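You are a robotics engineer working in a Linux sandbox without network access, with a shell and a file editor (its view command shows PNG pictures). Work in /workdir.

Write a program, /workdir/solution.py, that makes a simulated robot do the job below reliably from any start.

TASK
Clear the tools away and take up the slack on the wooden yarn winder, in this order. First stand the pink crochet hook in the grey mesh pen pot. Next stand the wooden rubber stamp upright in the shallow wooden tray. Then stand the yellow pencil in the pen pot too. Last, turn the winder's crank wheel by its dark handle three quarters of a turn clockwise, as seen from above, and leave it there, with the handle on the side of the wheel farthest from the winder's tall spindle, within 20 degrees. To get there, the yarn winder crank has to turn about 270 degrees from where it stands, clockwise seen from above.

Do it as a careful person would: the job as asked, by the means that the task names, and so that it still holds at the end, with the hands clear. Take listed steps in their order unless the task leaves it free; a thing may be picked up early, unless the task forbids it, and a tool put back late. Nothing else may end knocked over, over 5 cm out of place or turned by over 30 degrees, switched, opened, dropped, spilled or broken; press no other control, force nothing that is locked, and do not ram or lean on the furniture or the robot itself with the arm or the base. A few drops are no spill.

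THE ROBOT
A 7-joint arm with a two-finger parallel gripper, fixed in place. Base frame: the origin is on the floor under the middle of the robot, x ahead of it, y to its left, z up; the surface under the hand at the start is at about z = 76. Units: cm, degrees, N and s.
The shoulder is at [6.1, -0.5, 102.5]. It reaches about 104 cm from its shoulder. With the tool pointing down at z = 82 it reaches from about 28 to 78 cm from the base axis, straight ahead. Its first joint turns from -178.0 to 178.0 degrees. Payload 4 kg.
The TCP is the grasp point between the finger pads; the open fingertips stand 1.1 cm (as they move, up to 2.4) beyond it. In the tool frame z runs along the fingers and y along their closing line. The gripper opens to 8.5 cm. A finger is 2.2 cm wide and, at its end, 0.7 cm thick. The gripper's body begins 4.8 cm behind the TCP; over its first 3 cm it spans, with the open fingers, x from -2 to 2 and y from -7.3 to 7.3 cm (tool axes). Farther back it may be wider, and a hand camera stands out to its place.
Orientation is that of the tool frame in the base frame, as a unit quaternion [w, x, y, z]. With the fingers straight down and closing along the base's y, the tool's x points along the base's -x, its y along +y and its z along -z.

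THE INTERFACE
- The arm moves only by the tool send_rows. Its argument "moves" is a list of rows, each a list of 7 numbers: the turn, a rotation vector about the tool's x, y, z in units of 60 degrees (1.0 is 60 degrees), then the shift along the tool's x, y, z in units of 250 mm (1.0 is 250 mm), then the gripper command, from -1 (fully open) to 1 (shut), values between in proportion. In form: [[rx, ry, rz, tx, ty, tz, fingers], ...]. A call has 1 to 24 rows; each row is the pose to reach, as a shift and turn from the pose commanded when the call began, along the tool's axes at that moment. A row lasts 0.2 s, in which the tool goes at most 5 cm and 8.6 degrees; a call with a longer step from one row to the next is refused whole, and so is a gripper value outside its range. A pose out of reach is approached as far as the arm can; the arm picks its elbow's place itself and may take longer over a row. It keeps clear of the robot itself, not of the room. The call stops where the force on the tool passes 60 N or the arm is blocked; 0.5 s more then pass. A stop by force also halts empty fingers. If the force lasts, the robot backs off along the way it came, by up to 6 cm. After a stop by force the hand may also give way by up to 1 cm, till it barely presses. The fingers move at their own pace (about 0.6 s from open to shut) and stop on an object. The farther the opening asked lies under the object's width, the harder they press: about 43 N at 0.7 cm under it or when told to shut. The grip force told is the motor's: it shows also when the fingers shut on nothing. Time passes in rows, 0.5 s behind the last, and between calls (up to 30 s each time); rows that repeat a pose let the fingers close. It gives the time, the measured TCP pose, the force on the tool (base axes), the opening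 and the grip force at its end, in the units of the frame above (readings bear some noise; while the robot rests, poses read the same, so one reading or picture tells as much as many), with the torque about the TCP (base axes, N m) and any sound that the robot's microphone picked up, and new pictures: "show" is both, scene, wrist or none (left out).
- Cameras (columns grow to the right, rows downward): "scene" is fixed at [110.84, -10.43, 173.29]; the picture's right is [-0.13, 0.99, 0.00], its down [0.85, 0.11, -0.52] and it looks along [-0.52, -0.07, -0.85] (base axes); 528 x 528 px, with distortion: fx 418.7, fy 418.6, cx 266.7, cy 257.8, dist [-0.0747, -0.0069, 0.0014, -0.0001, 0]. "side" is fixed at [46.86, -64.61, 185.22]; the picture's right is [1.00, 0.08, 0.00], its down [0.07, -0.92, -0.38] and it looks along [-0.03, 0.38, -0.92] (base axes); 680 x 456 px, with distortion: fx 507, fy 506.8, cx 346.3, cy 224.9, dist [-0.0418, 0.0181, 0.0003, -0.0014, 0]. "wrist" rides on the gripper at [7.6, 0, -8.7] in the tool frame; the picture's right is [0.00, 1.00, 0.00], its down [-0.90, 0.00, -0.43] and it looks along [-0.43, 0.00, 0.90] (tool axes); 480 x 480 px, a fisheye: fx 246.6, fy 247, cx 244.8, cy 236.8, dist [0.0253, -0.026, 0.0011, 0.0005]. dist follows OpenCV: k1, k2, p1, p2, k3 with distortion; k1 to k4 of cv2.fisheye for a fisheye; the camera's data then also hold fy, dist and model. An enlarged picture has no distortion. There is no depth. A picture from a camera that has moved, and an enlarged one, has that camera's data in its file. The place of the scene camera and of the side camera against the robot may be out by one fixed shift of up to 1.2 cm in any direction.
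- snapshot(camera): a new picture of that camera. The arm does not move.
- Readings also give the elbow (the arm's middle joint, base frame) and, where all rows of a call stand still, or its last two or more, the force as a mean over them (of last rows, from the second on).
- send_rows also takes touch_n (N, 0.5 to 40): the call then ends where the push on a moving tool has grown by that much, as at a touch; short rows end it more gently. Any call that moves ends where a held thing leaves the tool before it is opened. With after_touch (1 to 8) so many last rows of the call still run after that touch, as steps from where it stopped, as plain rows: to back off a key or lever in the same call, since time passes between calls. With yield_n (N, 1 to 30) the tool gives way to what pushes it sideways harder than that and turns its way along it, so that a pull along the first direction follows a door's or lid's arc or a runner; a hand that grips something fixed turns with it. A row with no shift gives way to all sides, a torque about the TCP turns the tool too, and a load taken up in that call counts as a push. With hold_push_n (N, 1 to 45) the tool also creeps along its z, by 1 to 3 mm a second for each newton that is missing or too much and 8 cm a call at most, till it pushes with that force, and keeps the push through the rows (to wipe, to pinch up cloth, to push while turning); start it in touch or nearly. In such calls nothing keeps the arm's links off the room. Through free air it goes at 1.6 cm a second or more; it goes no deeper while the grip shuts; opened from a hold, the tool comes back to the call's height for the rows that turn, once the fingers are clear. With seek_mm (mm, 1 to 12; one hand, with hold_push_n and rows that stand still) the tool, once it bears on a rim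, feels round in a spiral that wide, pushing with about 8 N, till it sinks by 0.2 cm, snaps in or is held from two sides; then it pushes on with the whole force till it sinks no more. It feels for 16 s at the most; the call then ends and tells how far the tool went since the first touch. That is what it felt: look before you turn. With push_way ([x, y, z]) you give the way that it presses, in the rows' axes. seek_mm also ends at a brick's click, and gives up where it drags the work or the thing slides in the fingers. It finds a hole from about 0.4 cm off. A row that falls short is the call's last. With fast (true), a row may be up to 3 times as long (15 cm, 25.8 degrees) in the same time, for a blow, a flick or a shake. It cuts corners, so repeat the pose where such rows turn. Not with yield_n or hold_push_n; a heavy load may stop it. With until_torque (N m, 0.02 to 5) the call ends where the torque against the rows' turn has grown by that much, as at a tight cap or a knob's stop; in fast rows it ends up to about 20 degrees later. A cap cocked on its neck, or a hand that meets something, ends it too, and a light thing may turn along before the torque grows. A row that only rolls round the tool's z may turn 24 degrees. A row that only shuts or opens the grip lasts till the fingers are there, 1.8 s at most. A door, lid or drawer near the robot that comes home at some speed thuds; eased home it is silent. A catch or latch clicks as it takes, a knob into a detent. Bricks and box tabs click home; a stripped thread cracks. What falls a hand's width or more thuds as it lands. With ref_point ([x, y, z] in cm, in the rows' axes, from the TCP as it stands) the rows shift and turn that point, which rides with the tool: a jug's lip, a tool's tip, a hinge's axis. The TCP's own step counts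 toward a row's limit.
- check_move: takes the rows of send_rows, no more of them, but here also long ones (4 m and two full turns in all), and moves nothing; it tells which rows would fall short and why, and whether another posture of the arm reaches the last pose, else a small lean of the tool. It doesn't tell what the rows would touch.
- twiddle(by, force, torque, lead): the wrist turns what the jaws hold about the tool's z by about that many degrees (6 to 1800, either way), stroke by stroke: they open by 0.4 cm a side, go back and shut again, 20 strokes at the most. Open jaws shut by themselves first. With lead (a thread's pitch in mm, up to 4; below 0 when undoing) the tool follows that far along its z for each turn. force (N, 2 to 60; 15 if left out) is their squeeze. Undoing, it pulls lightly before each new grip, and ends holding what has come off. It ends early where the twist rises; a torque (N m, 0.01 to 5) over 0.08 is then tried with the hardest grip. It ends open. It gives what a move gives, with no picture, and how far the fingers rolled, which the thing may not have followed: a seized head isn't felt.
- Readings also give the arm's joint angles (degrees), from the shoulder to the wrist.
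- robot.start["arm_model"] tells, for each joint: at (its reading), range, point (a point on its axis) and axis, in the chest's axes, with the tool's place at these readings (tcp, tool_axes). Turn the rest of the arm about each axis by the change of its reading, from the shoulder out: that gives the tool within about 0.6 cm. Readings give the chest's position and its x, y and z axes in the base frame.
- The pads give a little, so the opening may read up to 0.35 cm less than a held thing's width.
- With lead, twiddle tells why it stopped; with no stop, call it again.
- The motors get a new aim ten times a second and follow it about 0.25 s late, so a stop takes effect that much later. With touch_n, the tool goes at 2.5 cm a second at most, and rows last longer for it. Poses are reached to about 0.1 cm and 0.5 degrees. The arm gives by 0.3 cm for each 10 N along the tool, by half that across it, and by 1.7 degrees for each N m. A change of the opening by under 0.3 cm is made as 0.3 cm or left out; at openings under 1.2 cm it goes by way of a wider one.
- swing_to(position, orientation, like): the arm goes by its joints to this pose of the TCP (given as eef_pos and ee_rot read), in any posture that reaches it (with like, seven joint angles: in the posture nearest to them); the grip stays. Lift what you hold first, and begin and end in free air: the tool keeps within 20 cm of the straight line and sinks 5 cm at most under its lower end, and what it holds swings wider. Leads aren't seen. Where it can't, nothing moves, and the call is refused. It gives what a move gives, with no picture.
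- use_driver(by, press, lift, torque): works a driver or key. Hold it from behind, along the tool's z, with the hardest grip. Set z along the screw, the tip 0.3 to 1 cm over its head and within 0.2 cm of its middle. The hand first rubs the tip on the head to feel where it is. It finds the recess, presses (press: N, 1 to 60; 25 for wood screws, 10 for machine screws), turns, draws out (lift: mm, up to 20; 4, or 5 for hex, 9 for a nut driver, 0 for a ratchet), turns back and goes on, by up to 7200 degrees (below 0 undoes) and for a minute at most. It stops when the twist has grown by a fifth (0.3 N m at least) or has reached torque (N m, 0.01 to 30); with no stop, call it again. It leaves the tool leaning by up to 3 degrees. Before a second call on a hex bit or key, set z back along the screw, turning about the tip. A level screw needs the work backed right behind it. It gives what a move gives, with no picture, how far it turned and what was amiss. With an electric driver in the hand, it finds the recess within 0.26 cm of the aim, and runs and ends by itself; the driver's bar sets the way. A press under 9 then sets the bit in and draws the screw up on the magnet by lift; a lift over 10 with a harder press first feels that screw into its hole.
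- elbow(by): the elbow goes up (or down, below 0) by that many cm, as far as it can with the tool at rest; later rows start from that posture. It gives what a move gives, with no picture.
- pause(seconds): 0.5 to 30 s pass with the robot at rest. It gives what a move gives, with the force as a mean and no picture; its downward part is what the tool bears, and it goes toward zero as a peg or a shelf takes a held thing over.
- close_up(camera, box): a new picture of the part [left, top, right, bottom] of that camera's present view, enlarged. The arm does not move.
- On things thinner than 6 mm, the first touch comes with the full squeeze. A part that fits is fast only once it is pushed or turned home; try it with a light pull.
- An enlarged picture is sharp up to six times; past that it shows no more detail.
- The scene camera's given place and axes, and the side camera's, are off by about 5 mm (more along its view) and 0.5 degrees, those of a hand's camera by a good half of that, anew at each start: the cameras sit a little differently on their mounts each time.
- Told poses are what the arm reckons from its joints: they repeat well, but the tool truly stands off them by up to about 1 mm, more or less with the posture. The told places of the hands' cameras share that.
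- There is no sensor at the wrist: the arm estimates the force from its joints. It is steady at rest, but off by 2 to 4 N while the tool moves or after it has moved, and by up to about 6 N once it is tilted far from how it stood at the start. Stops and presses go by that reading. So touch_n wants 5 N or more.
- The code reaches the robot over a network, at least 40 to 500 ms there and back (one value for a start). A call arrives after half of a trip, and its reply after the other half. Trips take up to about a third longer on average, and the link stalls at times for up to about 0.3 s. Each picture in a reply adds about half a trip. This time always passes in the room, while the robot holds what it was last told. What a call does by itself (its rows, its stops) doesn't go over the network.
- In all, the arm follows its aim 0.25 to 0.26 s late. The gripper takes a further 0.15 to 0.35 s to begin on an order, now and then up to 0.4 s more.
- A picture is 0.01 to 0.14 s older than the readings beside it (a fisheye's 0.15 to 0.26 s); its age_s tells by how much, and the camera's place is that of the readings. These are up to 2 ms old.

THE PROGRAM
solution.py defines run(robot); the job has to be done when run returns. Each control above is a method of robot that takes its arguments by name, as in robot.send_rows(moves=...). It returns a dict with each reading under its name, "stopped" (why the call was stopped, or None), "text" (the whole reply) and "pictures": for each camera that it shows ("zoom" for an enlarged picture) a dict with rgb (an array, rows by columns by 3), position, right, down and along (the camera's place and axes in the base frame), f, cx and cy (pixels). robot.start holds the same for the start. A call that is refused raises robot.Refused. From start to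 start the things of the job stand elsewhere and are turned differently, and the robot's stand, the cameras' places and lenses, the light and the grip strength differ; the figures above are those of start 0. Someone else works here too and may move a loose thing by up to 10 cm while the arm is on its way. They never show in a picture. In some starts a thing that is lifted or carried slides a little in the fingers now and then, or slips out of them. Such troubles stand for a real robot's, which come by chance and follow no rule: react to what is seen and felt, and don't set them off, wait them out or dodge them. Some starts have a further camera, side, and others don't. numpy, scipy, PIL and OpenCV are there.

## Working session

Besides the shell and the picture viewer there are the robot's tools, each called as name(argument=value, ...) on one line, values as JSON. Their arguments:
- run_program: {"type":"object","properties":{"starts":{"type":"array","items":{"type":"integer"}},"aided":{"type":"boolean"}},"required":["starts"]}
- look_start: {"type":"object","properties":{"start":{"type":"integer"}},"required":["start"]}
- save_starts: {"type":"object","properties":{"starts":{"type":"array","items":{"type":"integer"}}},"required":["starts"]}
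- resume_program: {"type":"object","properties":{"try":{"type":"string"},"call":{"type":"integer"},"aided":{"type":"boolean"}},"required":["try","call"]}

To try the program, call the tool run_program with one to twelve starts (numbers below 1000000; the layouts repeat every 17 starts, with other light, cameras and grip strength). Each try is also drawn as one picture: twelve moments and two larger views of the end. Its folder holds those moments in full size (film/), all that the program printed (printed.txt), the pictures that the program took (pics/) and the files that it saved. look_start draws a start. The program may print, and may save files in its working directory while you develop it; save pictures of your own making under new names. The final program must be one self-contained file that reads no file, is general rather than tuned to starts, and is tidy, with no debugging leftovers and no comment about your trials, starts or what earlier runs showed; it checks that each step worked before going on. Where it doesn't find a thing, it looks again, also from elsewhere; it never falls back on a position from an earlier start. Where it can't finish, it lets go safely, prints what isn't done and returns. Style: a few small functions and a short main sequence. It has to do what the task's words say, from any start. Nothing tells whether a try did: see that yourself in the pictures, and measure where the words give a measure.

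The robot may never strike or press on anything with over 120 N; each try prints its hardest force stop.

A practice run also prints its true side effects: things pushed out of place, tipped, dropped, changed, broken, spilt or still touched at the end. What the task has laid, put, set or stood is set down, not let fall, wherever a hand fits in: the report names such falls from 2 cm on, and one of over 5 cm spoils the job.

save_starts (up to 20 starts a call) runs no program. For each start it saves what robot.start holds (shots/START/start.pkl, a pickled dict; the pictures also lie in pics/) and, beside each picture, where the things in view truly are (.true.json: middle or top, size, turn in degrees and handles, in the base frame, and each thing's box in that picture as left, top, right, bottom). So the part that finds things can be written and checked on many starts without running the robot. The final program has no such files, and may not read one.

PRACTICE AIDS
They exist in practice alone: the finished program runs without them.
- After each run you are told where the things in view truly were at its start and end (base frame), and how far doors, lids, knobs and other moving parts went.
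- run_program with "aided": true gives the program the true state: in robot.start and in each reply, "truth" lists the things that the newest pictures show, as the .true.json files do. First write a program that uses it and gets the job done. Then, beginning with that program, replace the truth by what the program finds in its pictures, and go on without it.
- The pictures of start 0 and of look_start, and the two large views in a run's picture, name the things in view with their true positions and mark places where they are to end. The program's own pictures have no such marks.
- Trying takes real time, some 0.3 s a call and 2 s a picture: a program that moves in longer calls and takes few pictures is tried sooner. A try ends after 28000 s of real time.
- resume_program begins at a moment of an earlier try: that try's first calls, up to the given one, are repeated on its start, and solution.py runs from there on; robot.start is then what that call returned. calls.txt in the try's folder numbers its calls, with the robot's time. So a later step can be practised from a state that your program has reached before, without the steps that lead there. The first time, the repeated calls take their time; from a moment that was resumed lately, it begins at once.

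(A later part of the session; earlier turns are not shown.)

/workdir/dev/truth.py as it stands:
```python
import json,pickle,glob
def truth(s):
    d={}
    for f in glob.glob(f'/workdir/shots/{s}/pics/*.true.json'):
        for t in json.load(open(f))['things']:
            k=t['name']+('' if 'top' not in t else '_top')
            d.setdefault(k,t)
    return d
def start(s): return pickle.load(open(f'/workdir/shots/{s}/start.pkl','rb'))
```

View /workdir/dev/m_scene0.png

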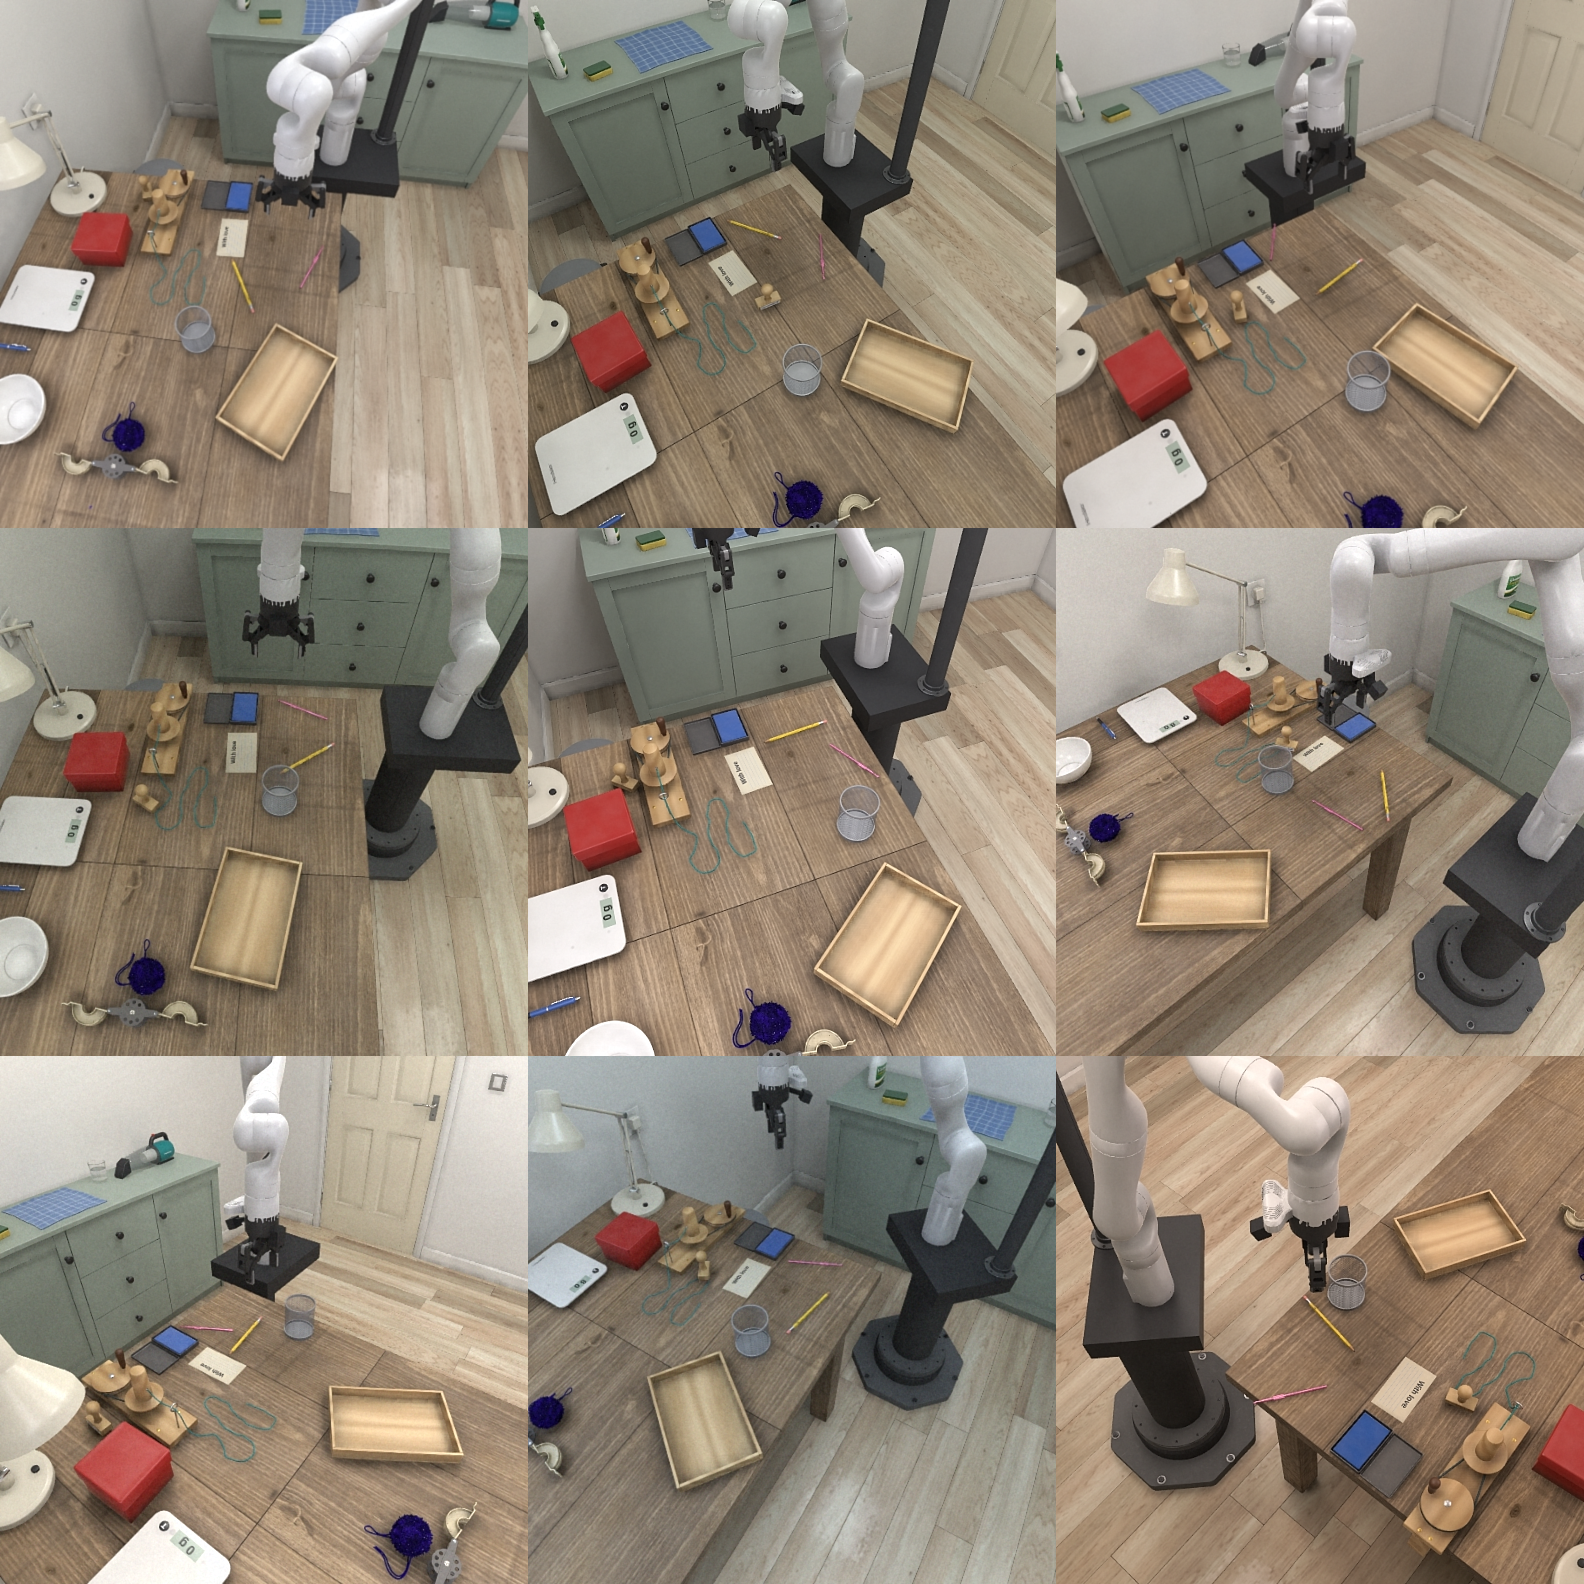

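View /workdir/dev/m_scene1.png

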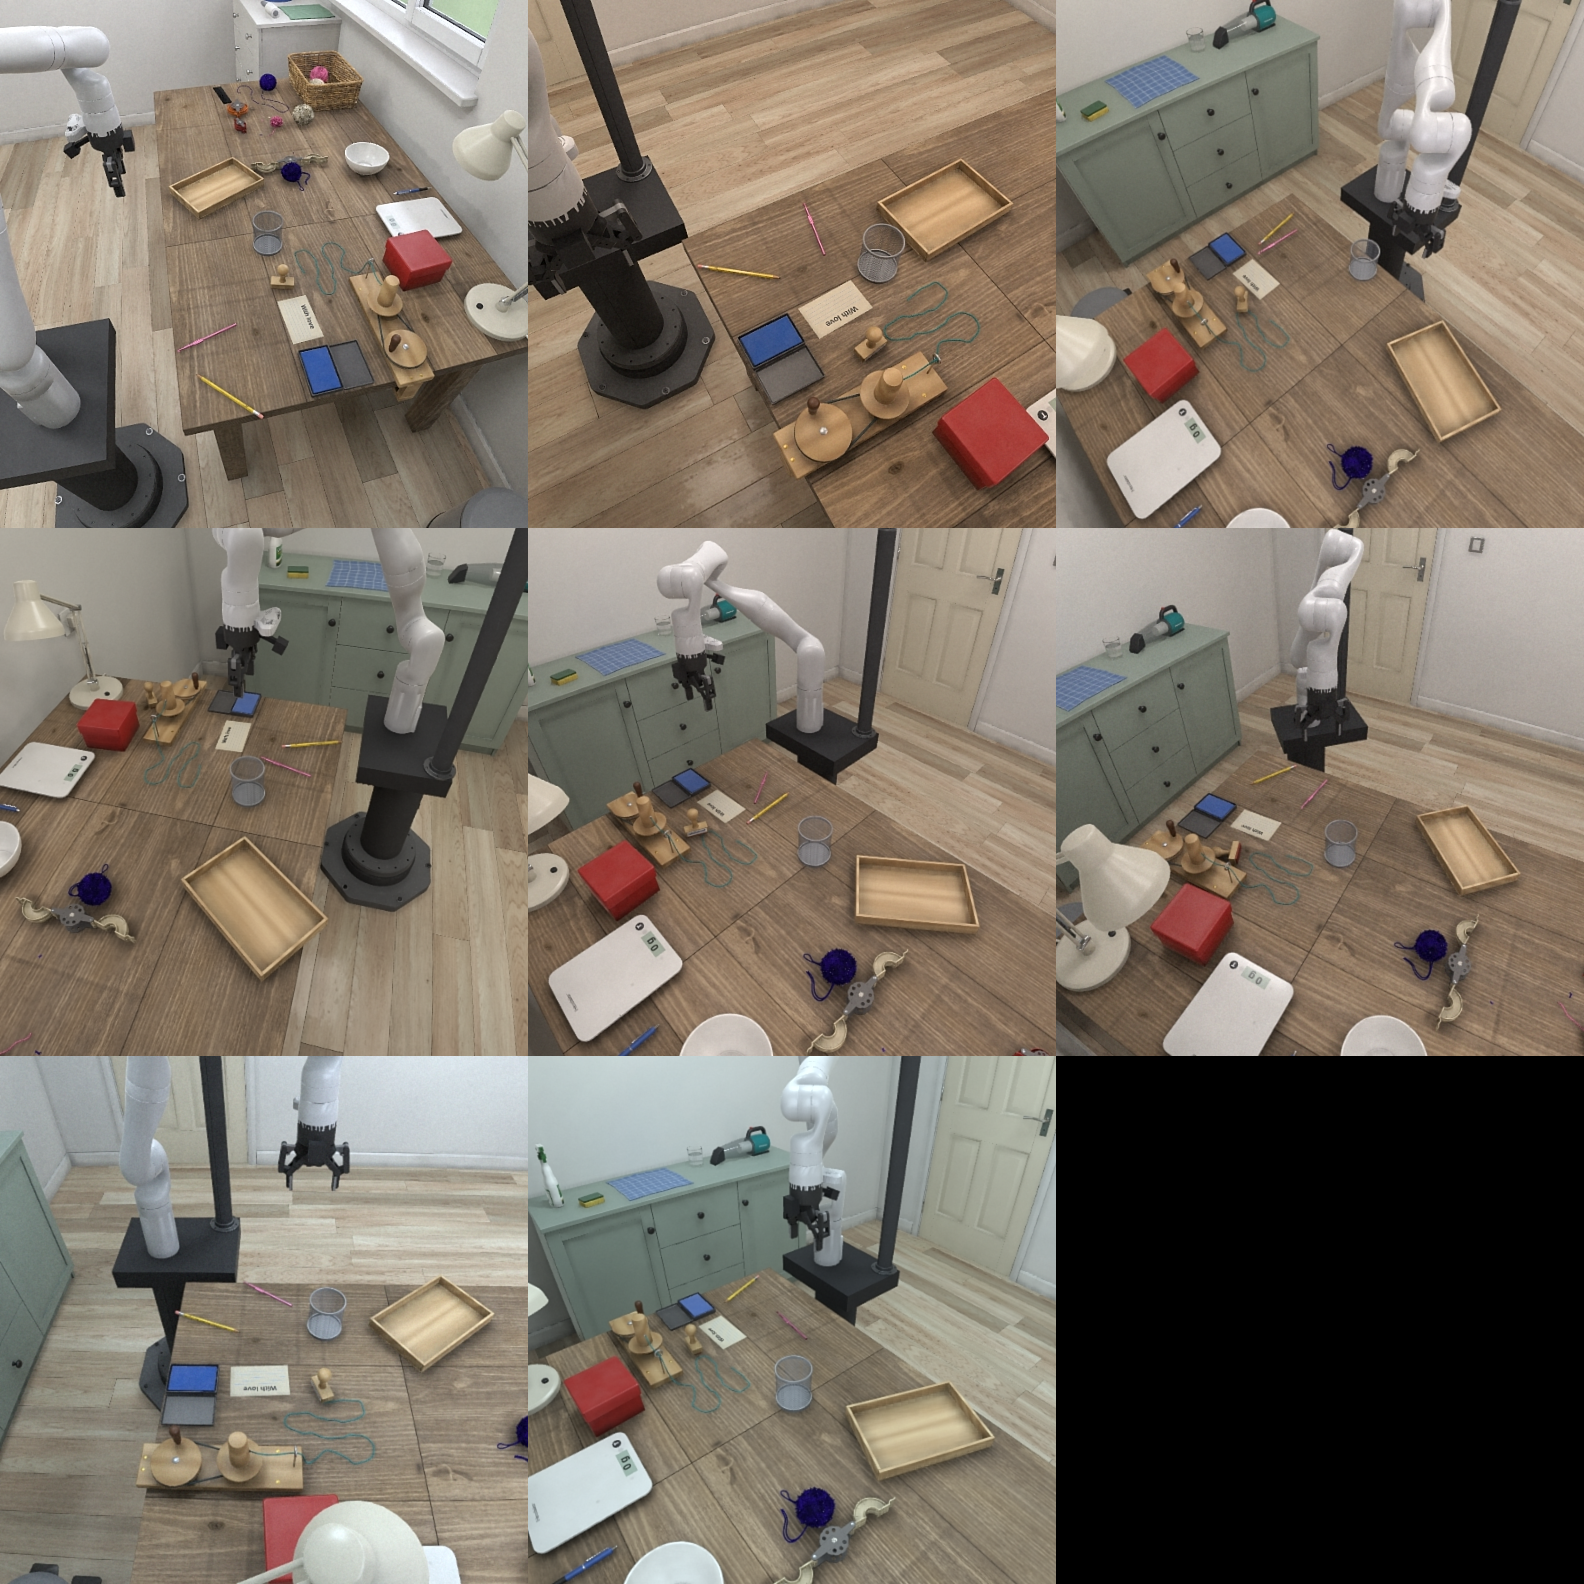

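```bash
cd /workdir; for s in 1 4 7 10 14; do for c in scene side wrist; do echo $s $c; python3 -c "
import json
print([ (t['name'], 'top' in t) for t in json.load(open('shots/$s/pics/000_$c.true.json'))['things']])"; done; done; cat shots/14/pics/000_scene.true.json
python3 - <<'E'
import sys; sys.path.insert(0,'dev')
from truth import *
import numpy as np, cv2
for j,rng in enumerate((range(0,9),range(9,17))):
    ims=[cv2.resize(start(s)['pictures']['side']['rgb'][...,::-1],(680,456)) for s in rng]
    while len(ims)<9: ims.append(ims[0]*0)
    cv2.imwrite(f'dev/m_side{j}.png',np.vstack([np.hstack(ims[i*3:i*3+3]) for i in range(3)]))
for s in range(17):
    p=start(s)['pictures']
    print(s,[(c,p[c]['rgb'].shape,p[c]['f'],p[c]['position']) for c in p])
E
```

```text
1 scene
[('crochet hook', False), ('pot', True), ('rubber stamp', False), ('wooden tray', True), ('pencil', False), ('yarn winder crank', False), ('index card', False), ('ink pad', False), ('yarn winder spindle', False), ('loose yarn', False)]
1 side
[('crochet hook', False), ('pot', True), ('rubber stamp', False), ('wooden tray', True), ('pencil', False), ('yarn winder crank', False), ('index card', False), ('ink pad', False), ('yarn winder spindle', False), ('loose yarn', False)]
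1 wrist
[('crochet hook', False), ('pot', True), ('rubber stamp', False), ('wooden tray', True), ('pencil', False), ('yarn winder crank', False), ('index card', False), ('ink pad', False), ('yarn winder spindle', False), ('loose yarn', False)]
4 scene
[('crochet hook', False), ('pot', True), ('rubber stamp', False), ('wooden tray', True), ('pencil', False), ('yarn winder crank', False), ('ink pad', False)]
4 side
[('crochet hook', False), ('pot', True), ('rubber stamp', False), ('wooden tray', True), ('pencil', False), ('yarn winder crank', False), ('ink pad', False)]
4 wrist
[('crochet hook', False), ('pot', True), ('rubber stamp', False), ('wooden tray', True), ('pencil', False), ('yarn winder crank', False), ('ink pad', False)]
7 scene
[('crochet hook', False), ('pot', True), ('rubber stamp', False), ('wooden tray', True), ('pencil', False), ('yarn winder crank', False), ('ink pad', False), ('yarn winder spindle', False), ('index card', False)]
7 side
[('crochet hook', False), ('pot', True), ('rubber stamp', False), ('wooden tray', True), ('pencil', False), ('yarn winder crank', False), ('ink pad', False), ('yarn winder spindle', False), ('index card', False)]
7 wrist
[('crochet hook', False), ('pot', True), ('rubber stamp', False), ('wooden tray', True), ('pencil', False), ('yarn winder crank', False), ('ink pad', False), ('yarn winder spindle', False), ('index card', False)]
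10 scene
[('crochet hook', False), ('pot', True), ('rubber stamp', False), ('wooden tray', True), ('pencil', False), ('yarn winder crank', False), ('ink pad', False)]
10 side
[('crochet hook', False), ('pot', True), ('rubber stamp', False), ('wooden tray', True), ('pencil', False), ('yarn winder crank', False), ('ink pad', False)]
10 wrist
[('crochet hook', False), ('pot', True), ('rubber stamp', False), ('wooden tray', True), ('pencil', False), ('yarn winder crank', False), ('ink pad', False)]
14 scene
[('crochet hook', False), ('pot', True), ('rubber stamp', False), ('wooden tray', True), ('pencil', False), ('yarn winder crank', False), ('pen pot', False), ('index card', False), ('loose yarn', False), ('ink pad', False), ('yarn winder spindle', False)]
14 side
[('crochet hook', False), ('pot', True), ('rubber stamp', False), ('wooden tray', True), ('pencil', False), ('yarn winder crank', False), ('pen pot', False), ('index card', False), ('loose yarn', False), ('ink pad', False), ('yarn winder spindle', False)]
14 wrist
[('crochet hook', False), ('pot', True), ('rubber stamp', False), ('wooden tray', True), ('pencil', False), ('yarn winder crank', False), ('pen pot', False), ('index card', False), ('loose yarn', False), ('ink pad', False), ('yarn winder spindle', False)]
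{"time_s": 0.0, "things": [{"name": "crochet hook", "centre": [50.4, -10.6, 76.3], "size": [15.2, 1.0, 0.6], "yaw": -48.0, "tilt": 0, "foot_top_z": [76.0, 76.6], "box": [245, 251, 271, 281]}, {"name": "pot", "top": [75.6, -10.8, 76.4], "size": [5.5, 5.5], "yaw": -89.0}, {"name": "rubber stamp", "centre": [66.7, -40.1, 77.4], "size": [6.0, 2.8, 7.6], "yaw": -19.0, "tilt": 90, "foot_top_z": [76.0, 78.8], "box": [156, 313, 185, 337]}, {"name": "wooden tray", "top": [83.5, 22.3, 76.3], "size": [24.4, 15.4], "yaw": -2.0}, {"name": "pencil", "centre": [37.6, -20.8, 76.4], "size": [17.2, 0.8, 0.8], "yaw": -73.0, "tilt": 0, "foot_top_z": [76.0, 76.8], "box": [193, 237, 240, 257]}, {"name": "yarn winder crank", "centre": [61.2, -54.8, 79.4], "handles": [[59.0, -52.6, 83.0]], "moves": "turns", "axis": [0.0, 0.0, -1.0], "pivot": [61.5, -55.2, 78.8], "now": 0.0, "shut_open": [0.0, 360.0], "box": [91, 292, 128, 334]}, {"name": "pen pot", "centre": [75.6, -10.8, 80.9], "size": [8.0, 8.0, 9.8], "yaw": -89.0, "tilt": 0, "foot_top_z": [76.0, 85.8], "box": [269, 292, 301, 340]}, {"name": "index card", "centre": [58.0, -30.4, 76.1], "size": [12.7, 7.6, 0.2], "yaw": -132.0, "tilt": 0, "foot_top_z": [76.0, 76.2], "box": [174, 281, 225, 313]}, {"name": "loose yarn", "centre": [76.8, -30.2, 77.3], "corners": [[71.4, -45.3, 84.4], [86.0, -26.6, 76.1], [76.4, -18.8, 76.1], [68.2, -32.1, 76.1]], "top_z": 84.4, "box": [145, 324, 257, 377]}, {"name": "ink pad", "centre": [50.5, -43.5, 76.8], "size": [11.0, 14.4, 1.6], "yaw": -135.0, "tilt": 0, "foot_top_z": [76.0, 77.6], "box": [121, 265, 181, 311]}, {"name": "yarn winder spindle", "centre": [70.0, -46.7, 83.0], "moves": "turns", "axis": [0.0, 0.0, -1.0], "pivot": [70.0, -46.7, 82.8], "now": 0.0, "shut_open": [0.0, 360.0], "box": [125, 305, 160, 346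]}]}0 [('scene', (528, 528, 3), 418.7, array([110.84, -10.43, 173.29])), ('wrist', (480, 480, 3), 246.6, array([ 45.47, -11.91, 110.13])), ('side', (456, 680, 3), 507.0, array([ 46.86, -64.61, 185.22]))]
1 [('scene', (528, 528, 3), 435.1, array([ 78.74,  88.7 , 170.45])), ('wrist', (480, 480, 3), 246.6, array([ 34.5 ,  18.52, 113.06])), ('side', (456, 680, 3), 467.8, array([ 35.09,  86.74, 215.99]))]
2 [('scene', (528, 528, 3), 453.2, array([117.09, -71.66, 159.18])), ('wrist', (480, 480, 3), 246.6, array([ 42.38, -21.37, 111.15])), ('side', (456, 680, 3), 525.3, array([ 43.16, -55.31, 187.12]))]
3 [('scene', (528, 528, 3), 449.4, array([ 88.23, -42.92, 168.89])), ('wrist', (480, 480, 3), 246.6, array([  5.51, -44.06, 112.53])), ('side', (456, 680, 3), 587.5, array([ 51.89, -12.84, 216.24]))]
4 [('scene', (528, 528, 3), 500.0, array([ 67.19, 102.79, 168.27])), ('wrist', (480, 480, 3), 246.6, array([ 37.99,  -5.7 , 114.51])), ('side', (456, 680, 3), 438.3, array([ 56.55,  32.98, 190.37]))]
5 [('scene', (528, 528, 3), 433.6, array([ -0.89,  76.95, 158.5 ])), ('wrist', (480, 480, 3), 246.6, array([ 41.99,  23.02, 108.95])), ('side', (456, 680, 3), 496.8, array([ 53.18,  69.2 , 217.96]))]
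6 [('scene', (528, 528, 3), 413.3, array([  83.73, -105.04,  149.92])), ('wrist', (480, 480, 3), 246.6, array([ 25.83, -38.59, 107.07])), ('side', (456, 680, 3), 482.1, array([ 85.15, -37.23, 212.6 ]))]
7 [('scene', (528, 528, 3), 424.9, array([ 72.66,  83.9 , 159.48])), ('wrist', (480, 480, 3), 246.6, array([ 43.3 , -19.26, 110.58])), ('side', (456, 680, 3), 398.7, array([ 85.49,  29.57, 187.4 ]))]
8 [('scene', (528, 528, 3), 648.1, array([ 35.18, -85.39, 193.88])), ('wrist', (480, 480, 3), 246.6, array([ 33.13, -21.63, 117.36])), ('side', (456, 680, 3), 360.2, array([ 82.46,   0.93, 180.94]))]
9 [('scene', (528, 528, 3), 401.1, array([ 41.14, -41.63, 157.5 ])), ('wrist', (480, 480, 3), 246.6, array([ 18.09,  40.76, 109.69])), ('side', (456, 680, 3), 434.5, array([ 33.03,  25.4 , 188.63]))]
10 [('scene', (528, 528, 3), 490.2, array([ 88.34,   9.01, 161.83])), ('wrist', (480, 480, 3), 246.6, array([ 38.41,   3.41, 116.91])), ('side', (456, 680, 3), 587.5, array([  6.17,  56.88, 210.99]))]
11 [('scene', (528, 528, 3), 406.0, array([ 92.89,  62.58, 175.07])), ('wrist', (480, 480, 3), 246.6, array([ 28.63,  31.33, 109.48])), ('side', (456, 680, 3), 375.4, array([ 70.68,  -4.76, 187.13]))]
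12 [('scene', (528, 528, 3), 431.4, array([ 20.99, 108.78, 156.88])), ('wrist', (480, 480, 3), 246.6, array([ 37.68,  29.98, 111.15])), ('side', (456, 680, 3), 439.4, array([ 27.43,  44.43, 226.46]))]
13 [('scene', (528, 528, 3), 408.1, array([103.12,  91.22, 154.69])), ('wrist', (480, 480, 3), 246.6, array([ 43.14,  -0.14, 110.11])), ('side', (456, 680, 3), 467.3, array([ 28.91,  34.76, 189.27]))]
14 [('scene', (528, 528, 3), 392.1, array([136.6 , -35.92, 158.46])), ('wrist', (480, 480, 3), 246.6, array([ 45.92,  -9.34, 109.44])), ('side', (456, 680, 3), 470.4, array([ 93.57,  -4.09, 189.16]))]
15 [('scene', (528, 528, 3), 446.3, array([106.57,  32.92, 159.4 ])), ('wrist', (480, 480, 3), 246.6, array([ 14.71,  40.41, 114.8 ])), ('side', (456, 680, 3), 403.5, array([ 55.16,   6.29, 179.31]))]
16 [('scene', (528, 528, 3), 417.8, array([ 96.45,  98.02, 148.88])), ('wrist', (480, 480, 3), 246.6, array([ 30.16,  26.28, 111.22])), ('side', (456, 680, 3), 499.0, array([ 50.56,  25.79, 190.14]))]
```

View /workdir/dev/m_side0.png

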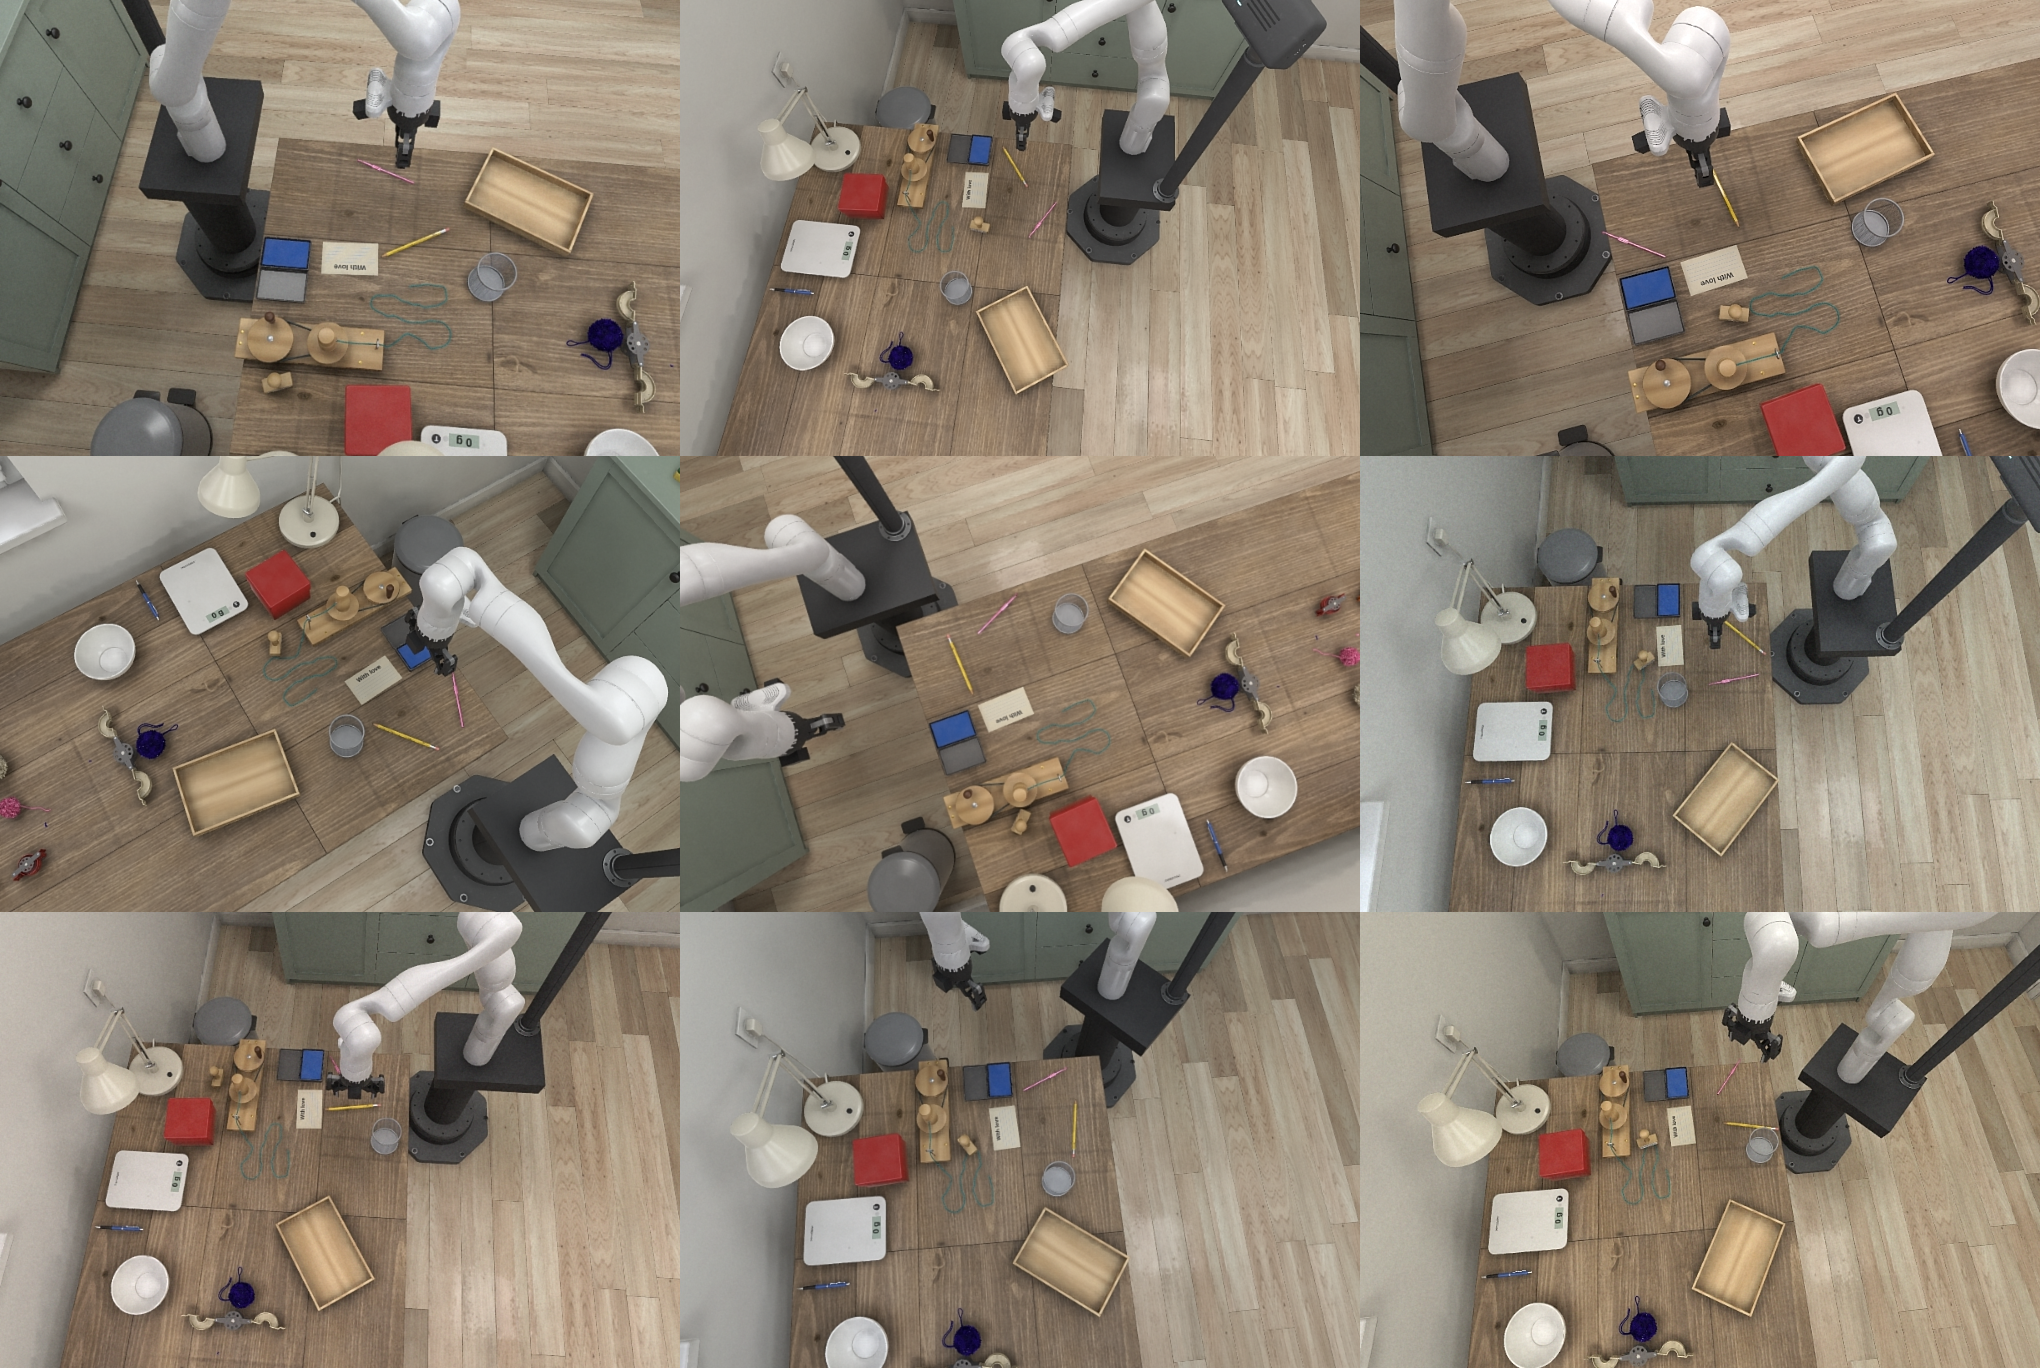

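View /workdir/dev/m_wrist0.png

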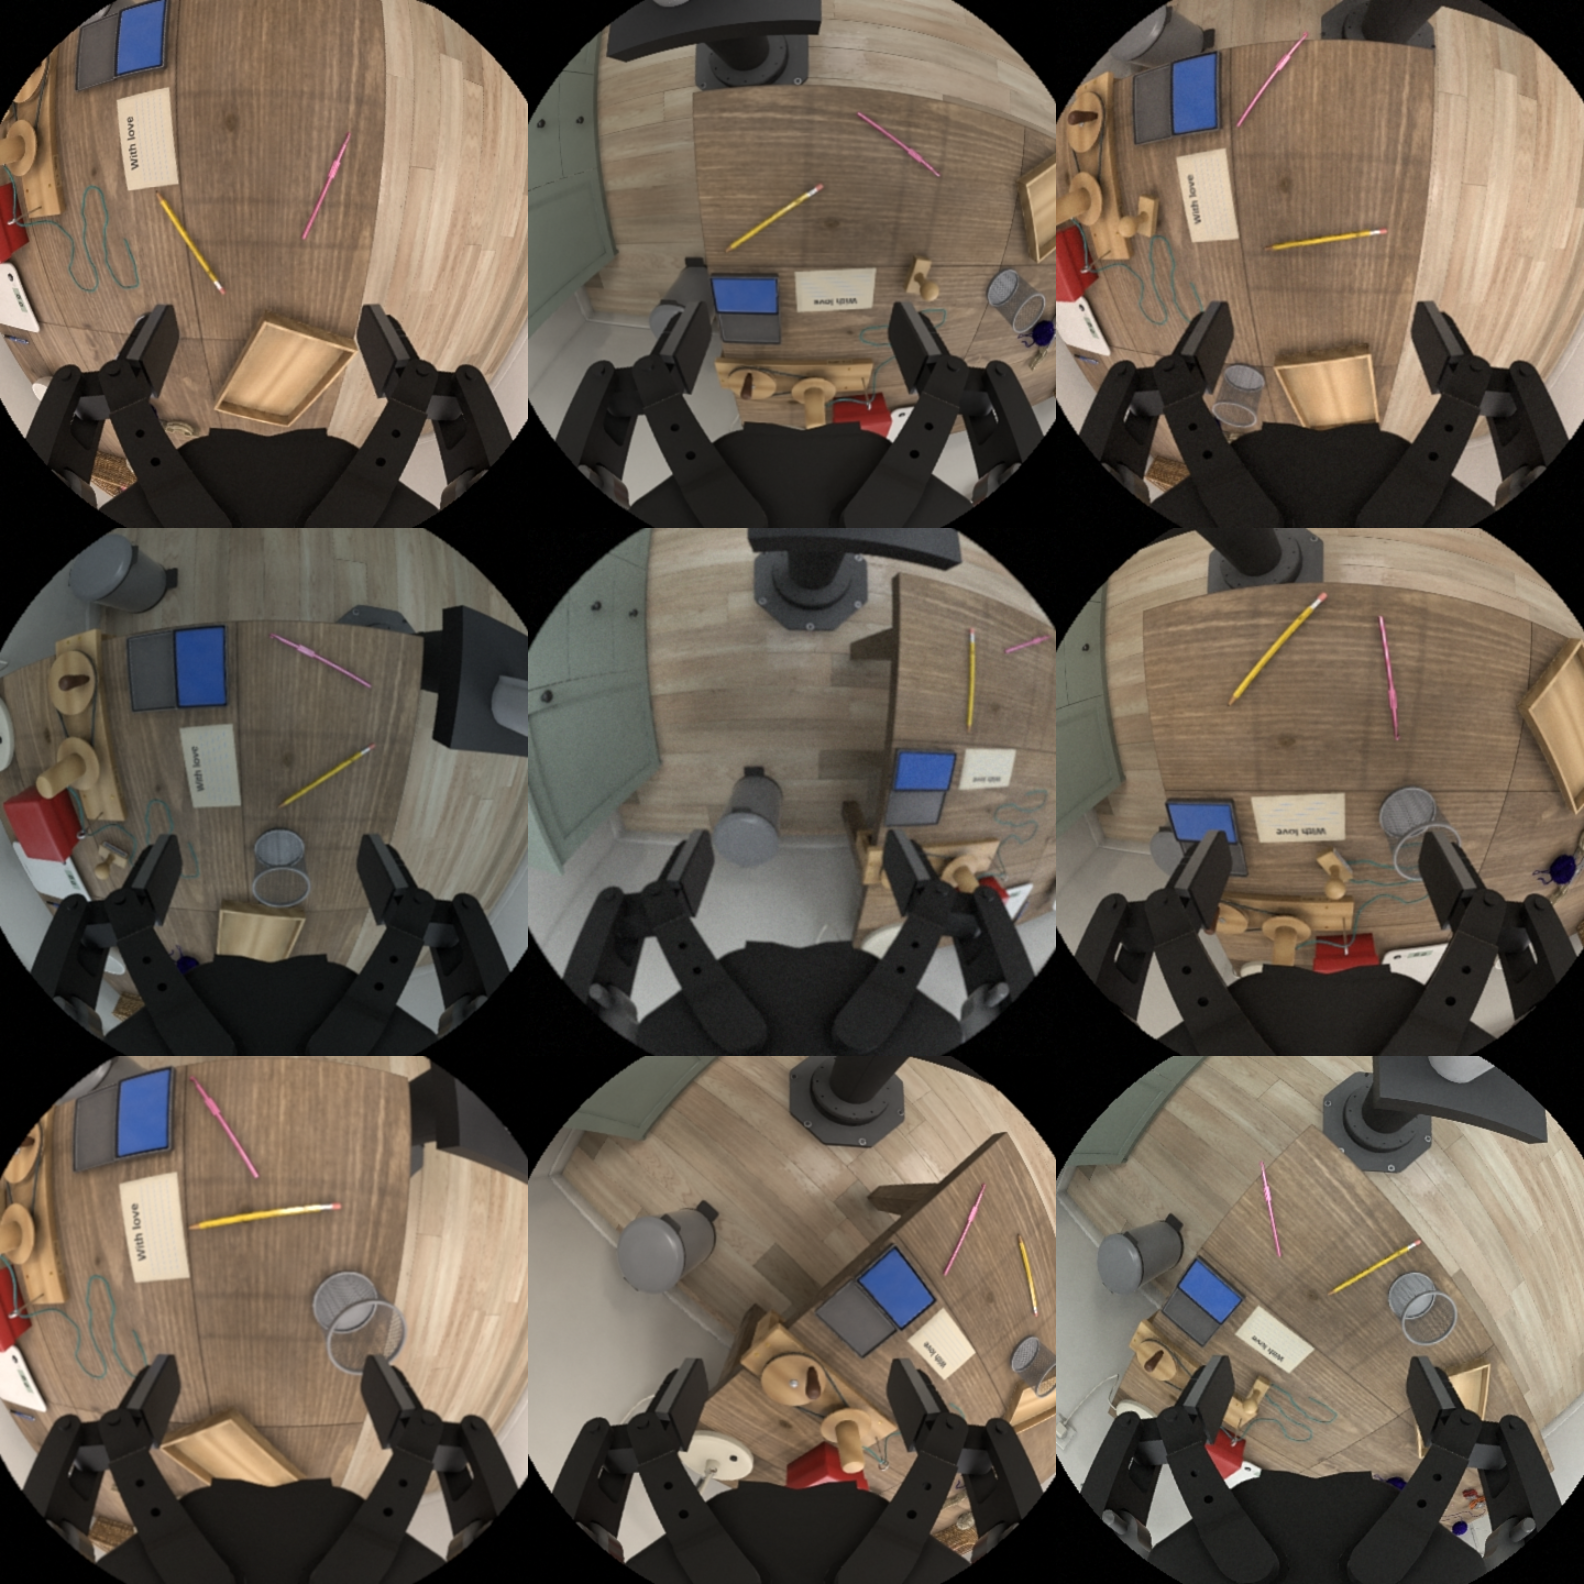

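save_starts(starts=[17,18,19,20,21,22,23,24,25,26,27,28,29,30,31,32,33,1014,5003,77777])

```text
shots/17: start.pkl, pics/000_scene.true.json, pics/000_wrist.true.json, pics/000_side.true.json
shots/18: start.pkl, pics/000_scene.true.json, pics/000_wrist.true.json, pics/000_side.true.json
shots/19: start.pkl, pics/000_scene.true.json, pics/000_wrist.true.json, pics/000_side.true.json
shots/20: start.pkl, pics/000_scene.true.json, pics/000_wrist.true.json, pics/000_side.true.json
shots/21: start.pkl, pics/000_scene.true.json, pics/000_wrist.true.json, pics/000_side.true.json
shots/22: start.pkl, pics/000_scene.true.json, pics/000_wrist.true.json, pics/000_side.true.json
shots/23: start.pkl, pics/000_scene.true.json, pics/000_wrist.true.json, pics/000_side.true.json
shots/24: start.pkl, pics/000_scene.true.json, pics/000_wrist.true.json, pics/000_side.true.json
shots/25: start.pkl, pics/000_scene.true.json, pics/000_wrist.true.json, pics/000_side.true.json
shots/26: start.pkl, pics/000_scene.true.json, pics/000_wrist.true.json, pics/000_side.true.json
shots/27: start.pkl, pics/000_scene.true.json, pics/000_wrist.true.json, pics/000_side.true.json
shots/28: start.pkl, pics/000_scene.true.json, pics/000_wrist.true.json, pics/000_side.true.json
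shots/29: start.pkl, pics/000_scene.true.json, pics/000_wrist.true.json, pics/000_side.true.json
shots/30: start.pkl, pics/000_scene.true.json, pics/000_wrist.true.json, pics/000_side.true.json
shots/31: start.pkl, pics/000_scene.true.json, pics/000_wrist.true.json, pics/000_side.true.json
shots/32: start.pkl, pics/000_scene.true.json, pics/000_wrist.true.json, pics/000_side.true.json
shots/33: start.pkl, pics/000_scene.true.json, pics/000_wrist.true.json, pics/000_side.true.json
shots/1014: start.pkl, pics/000_scene.true.json, pics/000_wrist.true.json, pics/000_side.true.json
shots/5003: start.pkl, pics/000_scene.true.json, pics/000_wrist.true.json, pics/000_side.true.json
shots/77777: start.pkl, pics/000_scene.true.json, pics/000_wrist.true.json, pics/000_side.true.json
```

```bash
cd /workdir; python3 - <<'E'
import sys,os; sys.path.insert(0,'dev')
from truth import *
import numpy as np
for s in sorted(map(int,os.listdir('shots')),key=lambda s:(s%17,s)):
    d=truth(s); st=start(s)
    f=lambda k,a='centre':(d[k][a][:2],d[k].get('yaw'))
    print(s%17,s,'side' in st['pictures'],st['eef_pos'][:2],st['pictures']['scene']['position'].round(),'hook',*f('crochet hook'),'pot',f('pot_top','top')[0],'tray',*f('wooden tray_top','top'),'stamp',*f('rubber stamp'),d['rubber stamp']['tilt'])
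E
```

```text
0 0 True [53.05, -11.93] [111. -10. 173.] hook [51.1, -4.5] 159.0 pot [75.1, -30.9] tray [85.3, -9.9] 156.0 stamp [31.9, -55.9] 20.0 0
0 17 True [33.18, -31.86] [109.  18. 164.] hook [51.1, -4.5] 159.0 pot [75.1, -30.9] tray [85.3, -9.9] 156.0 stamp [31.9, -55.9] 20.0 0
1 1 True [42.14, 18.47] [ 79.  89. 170.] hook [34.5, 32.7] 59.0 pot [57.7, 58.7] tray [37.1, 70.7] -57.0 stamp [54.1, 37.5] 172.0 0
1 18 True [38.37, 25.33] [-18.  81. 153.] hook [34.5, 32.7] 59.0 pot [57.7, 58.7] tray [37.1, 70.7] -57.0 stamp [54.1, 37.5] 172.0 0
2 2 True [49.98, -21.33] [117. -72. 159.] hook [34.0, -27.7] 144.0 pot [84.9, -37.3] tray [89.5, -19.4] -169.0 stamp [51.1, -47.6] -21.0 0
2 19 True [46.47, -28.09] [113. -34. 173.] hook [34.0, -27.7] 144.0 pot [84.9, -37.3] tray [89.5, -19.4] -169.0 stamp [51.1, -47.6] -21.0 0
2 77777 True [11.23, -44.5] [116.  27. 196.] hook [34.0, -27.7] 144.0 pot [84.9, -37.3] tray [89.5, -19.4] -169.0 stamp [51.1, -47.6] -21.0 0
3 3 True [13.2, -44.02] [ 88. -43. 169.] hook [4.1, -37.2] -115.0 pot [33.8, -42.3] tray [61.5, -47.3] 170.0 stamp [36.1, -73.7] -121.0 0
3 20 True [17.18, -39.4] [ 74.  12. 155.] hook [4.1, -37.2] -115.0 pot [33.8, -42.3] tray [61.5, -47.3] 170.0 stamp [36.1, -73.7] -121.0 0
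4 4 True [45.66, -5.71] [ 67. 103. 168.] hook [27.6, 35.9] 117.0 pot [35.2, 52.9] tray [40.0, 78.6] -145.0 stamp [80.5, 23.9] -44.0 0
4 21 True [54.36, 0.6] [ 14. 115. 152.] hook [27.6, 35.9] 117.0 pot [35.2, 52.9] tray [40.0, 78.6] -145.0 stamp [80.5, 23.9] -44.0 0
5 5 True [49.54, 22.97] [ -1.  77. 158.] hook [43.6, 30.7] 10.0 pot [61.3, 34.7] tray [46.8, 64.9] 50.0 stamp [69.9, 24.5] -145.0 3
5 22 True [53.37, -9.55] [127. 120. 158.] hook [43.6, 30.7] 10.0 pot [61.3, 34.7] tray [46.8, 64.9] 50.0 stamp [69.9, 24.5] -145.0 3
5 5003 True [48.64, -3.79] [ 13. 105. 142.] hook [43.6, 30.7] 10.0 pot [61.3, 34.7] tray [46.8, 64.9] 50.0 stamp [69.9, 24.5] -145.0 3
6 6 True [33.41, -38.61] [  84. -105.  150.] hook [17.5, -43.8] -150.0 pot [38.8, -29.2] tray [72.1, -44.7] 32.0 stamp [21.3, -81.8] -2.0 0
6 23 True [15.98, -42.66] [ 83. -82. 168.] hook [17.5, -43.8] -150.0 pot [38.8, -29.2] tray [72.1, -44.7] 32.0 stamp [21.3, -81.8] -2.0 0
7 7 True [50.9, -19.32] [ 73.  84. 159.] hook [45.6, 4.4] 159.0 pot [67.6, 26.5] tray [81.5, 42.7] 100.0 stamp [75.9, 0.5] 80.0 3
7 24 True [31.43, 33.57] [ 98. -28. 169.] hook [45.6, 4.4] 159.0 pot [67.6, 26.4] tray [81.5, 42.6] 100.0 stamp [75.9, 0.5] 80.0 3
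8 8 True [40.8, -21.54] [ 35. -85. 194.] hook [34.9, -29.7] -171.0 pot [48.8, -6.8] tray [76.7, 7.4] 16.0 stamp [68.5, -34.8] 149.0 8
8 25 True [44.64, 10.97] [113.  14. 162.] hook [34.9, -29.7] -171.0 pot [48.8, -6.8] tray [76.7, 7.4] 16.0 stamp [68.5, -34.8] 149.0 8
9 9 True [25.73, 40.73] [ 41. -42. 158.] hook [39.8, 9.1] -164.0 pot [60.6, 35.4] tray [50.5, 64.5] -153.0 stamp [61.0, 20.5] 163.0 0
9 26 True [43.57, 28.95] [  3.  85. 158.] hook [39.8, 9.1] -164.0 pot [60.6, 35.4] tray [50.5, 64.5] -153.0 stamp [61.0, 20.5] 163.0 0
10 10 True [46.11, 3.43] [ 88.   9. 162.] hook [33.1, 45.8] 167.0 pot [48.4, 52.2] tray [42.9, 74.4] -86.0 stamp [62.9, 40.6] 99.0 0
10 27 True [41.88, 26.0] [ -1.  83. 160.] hook [33.1, 45.8] 167.0 pot [48.4, 52.2] tray [42.9, 74.4] -86.0 stamp [62.9, 40.6] 99.0 0
11 11 True [36.27, 31.29] [ 93.  63. 175.] hook [49.3, -7.0] -3.0 pot [37.0, 18.3] tray [46.5, 55.0] -109.0 stamp [70.2, 3.8] 52.0 3
11 28 True [46.71, -11.73] [111.  25. 172.] hook [49.3, -7.0] -3.0 pot [37.0, 18.3] tray [46.5, 55.0] -109.0 stamp [70.2, 3.8] 52.0 3
11 1014 True [43.56, 26.99] [108.  25. 174.] hook [49.3, -7.0] -3.0 pot [37.0, 18.3] tray [46.5, 55.0] -109.0 stamp [70.2, 3.8] 52.0 3
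12 12 True [45.36, 29.92] [ 21. 109. 157.] hook [35.6, 28.4] -15.0 pot [42.4, 40.3] tray [33.7, 69.1] -36.0 stamp [82.1, 10.2] 126.0 0
12 29 True [45.02, 0.0] [ 58. 124. 195.] hook [35.6, 28.4] -15.0 pot [42.4, 40.3] tray [33.7, 69.1] -36.0 stamp [82.1, 10.2] 126.0 0
13 13 True [50.86, -0.21] [103.  91. 155.] hook [43.7, 16.2] -145.0 pot [51.9, 45.7] tray [45.0, 70.1] -52.0 stamp [68.4, 18.1] 157.0 8
13 30 True [35.54, 29.21] [ 31. -43. 150.] hook [43.7, 16.2] -145.0 pot [51.9, 45.7] tray [45.0, 70.1] -52.0 stamp [68.4, 18.1] 157.0 8
14 14 True [53.52, -9.29] [137. -36. 158.] hook [50.4, -10.6] -48.0 pot [75.6, -10.8] tray [83.5, 22.3] -2.0 stamp [66.7, -40.1] -19.0 90
14 31 True [49.52, -22.23] [ 95. -69. 168.] hook [50.4, -10.6] -48.0 pot [75.6, -10.8] tray [83.5, 22.3] -2.0 stamp [66.8, -40.1] -19.0 90
15 15 True [22.34, 40.33] [107.  33. 159.] hook [26.2, 30.6] -124.0 pot [37.2, 44.6] tray [35.5, 70.8] 127.0 stamp [54.9, 42.9] 21.0 0
15 32 True [46.68, 27.8] [  0.  83. 167.] hook [26.2, 30.6] -124.0 pot [37.2, 44.6] tray [35.5, 70.8] 127.0 stamp [54.9, 42.9] 21.0 0
16 16 True [37.82, 26.19] [ 96.  98. 149.] hook [40.9, 23.9] -94.0 pot [56.8, 45.8] tray [41.8, 69.2] -22.0 stamp [66.7, 15.7] -97.0 0
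16 33 True [34.06, 30.93] [ 66.  88. 172.] hook [40.9, 23.9] -94.0 pot [56.8, 45.8] tray [41.8, 69.2] -22.0 stamp [66.7, 15.7] -97.0 0
```

```bash
cd /workdir; cat > solution.py <<'E'
import numpy as np, cv2
from scipy.spatial.transform import Rotation as Rot
def box(p,c,r):
    v=np.array(c)-p['position']; z=v@p['along']
    u=p['cx']+p['f']*(v@p['right'])/z; w=p['cy']+p['f']*(v@p['down'])/z; h=p['f']*r/z
    return [int(u-h),int(w-h),int(u+h),int(w+h)]
def run(robot):
    s=robot.start
    T={t['name']+('_top' if 'top' in t else ''):t for t in s['truth']}
    for cam in ('scene','side'):
        p=s['pictures'][cam]
        for c,r in ((T['rubber stamp']['centre'],9),(T['yarn winder crank']['centre'],10),(np.array(s['eef_pos'])+[0,0,10],18),(np.array(T['pot_top']['top'])+[0,0,5],9)):
            try:
                z=robot.close_up(camera=cam,box=box(p,c,r))
                print({k:(v if k!='rgb' else v.shape) for k,v in z['pictures']['zoom'].items()})
            except Exception as e: print(e)
    print(z['text'], z.keys())
    z=robot.close_up(camera='wrist',box=[120,120,360,360])
    print({k:(v if k!='rgb' else v.shape) for k,v in z['pictures']['zoom'].items()})
    r=robot.check_move(moves=[[0,0,0,-2,0,0,-1]])
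    print(r)
    r=robot.check_move(moves=[[0,0,1,0,0,0,-1],[0,0,2,0,0,0,-1]])
    print(r)
    r=robot.check_move(moves=[[0,0,-1,0,0,0,-1],[0,0,-2,0,0,0,-1]])
    print(r)
    r=robot.send_rows(moves=[[0,0,0,0,0,0,0.8]],show='both')
    print({k:v for k,v in r.items() if k not in('pictures','truth')}, r['pictures'].keys())
E
```

```text
(no output)
```

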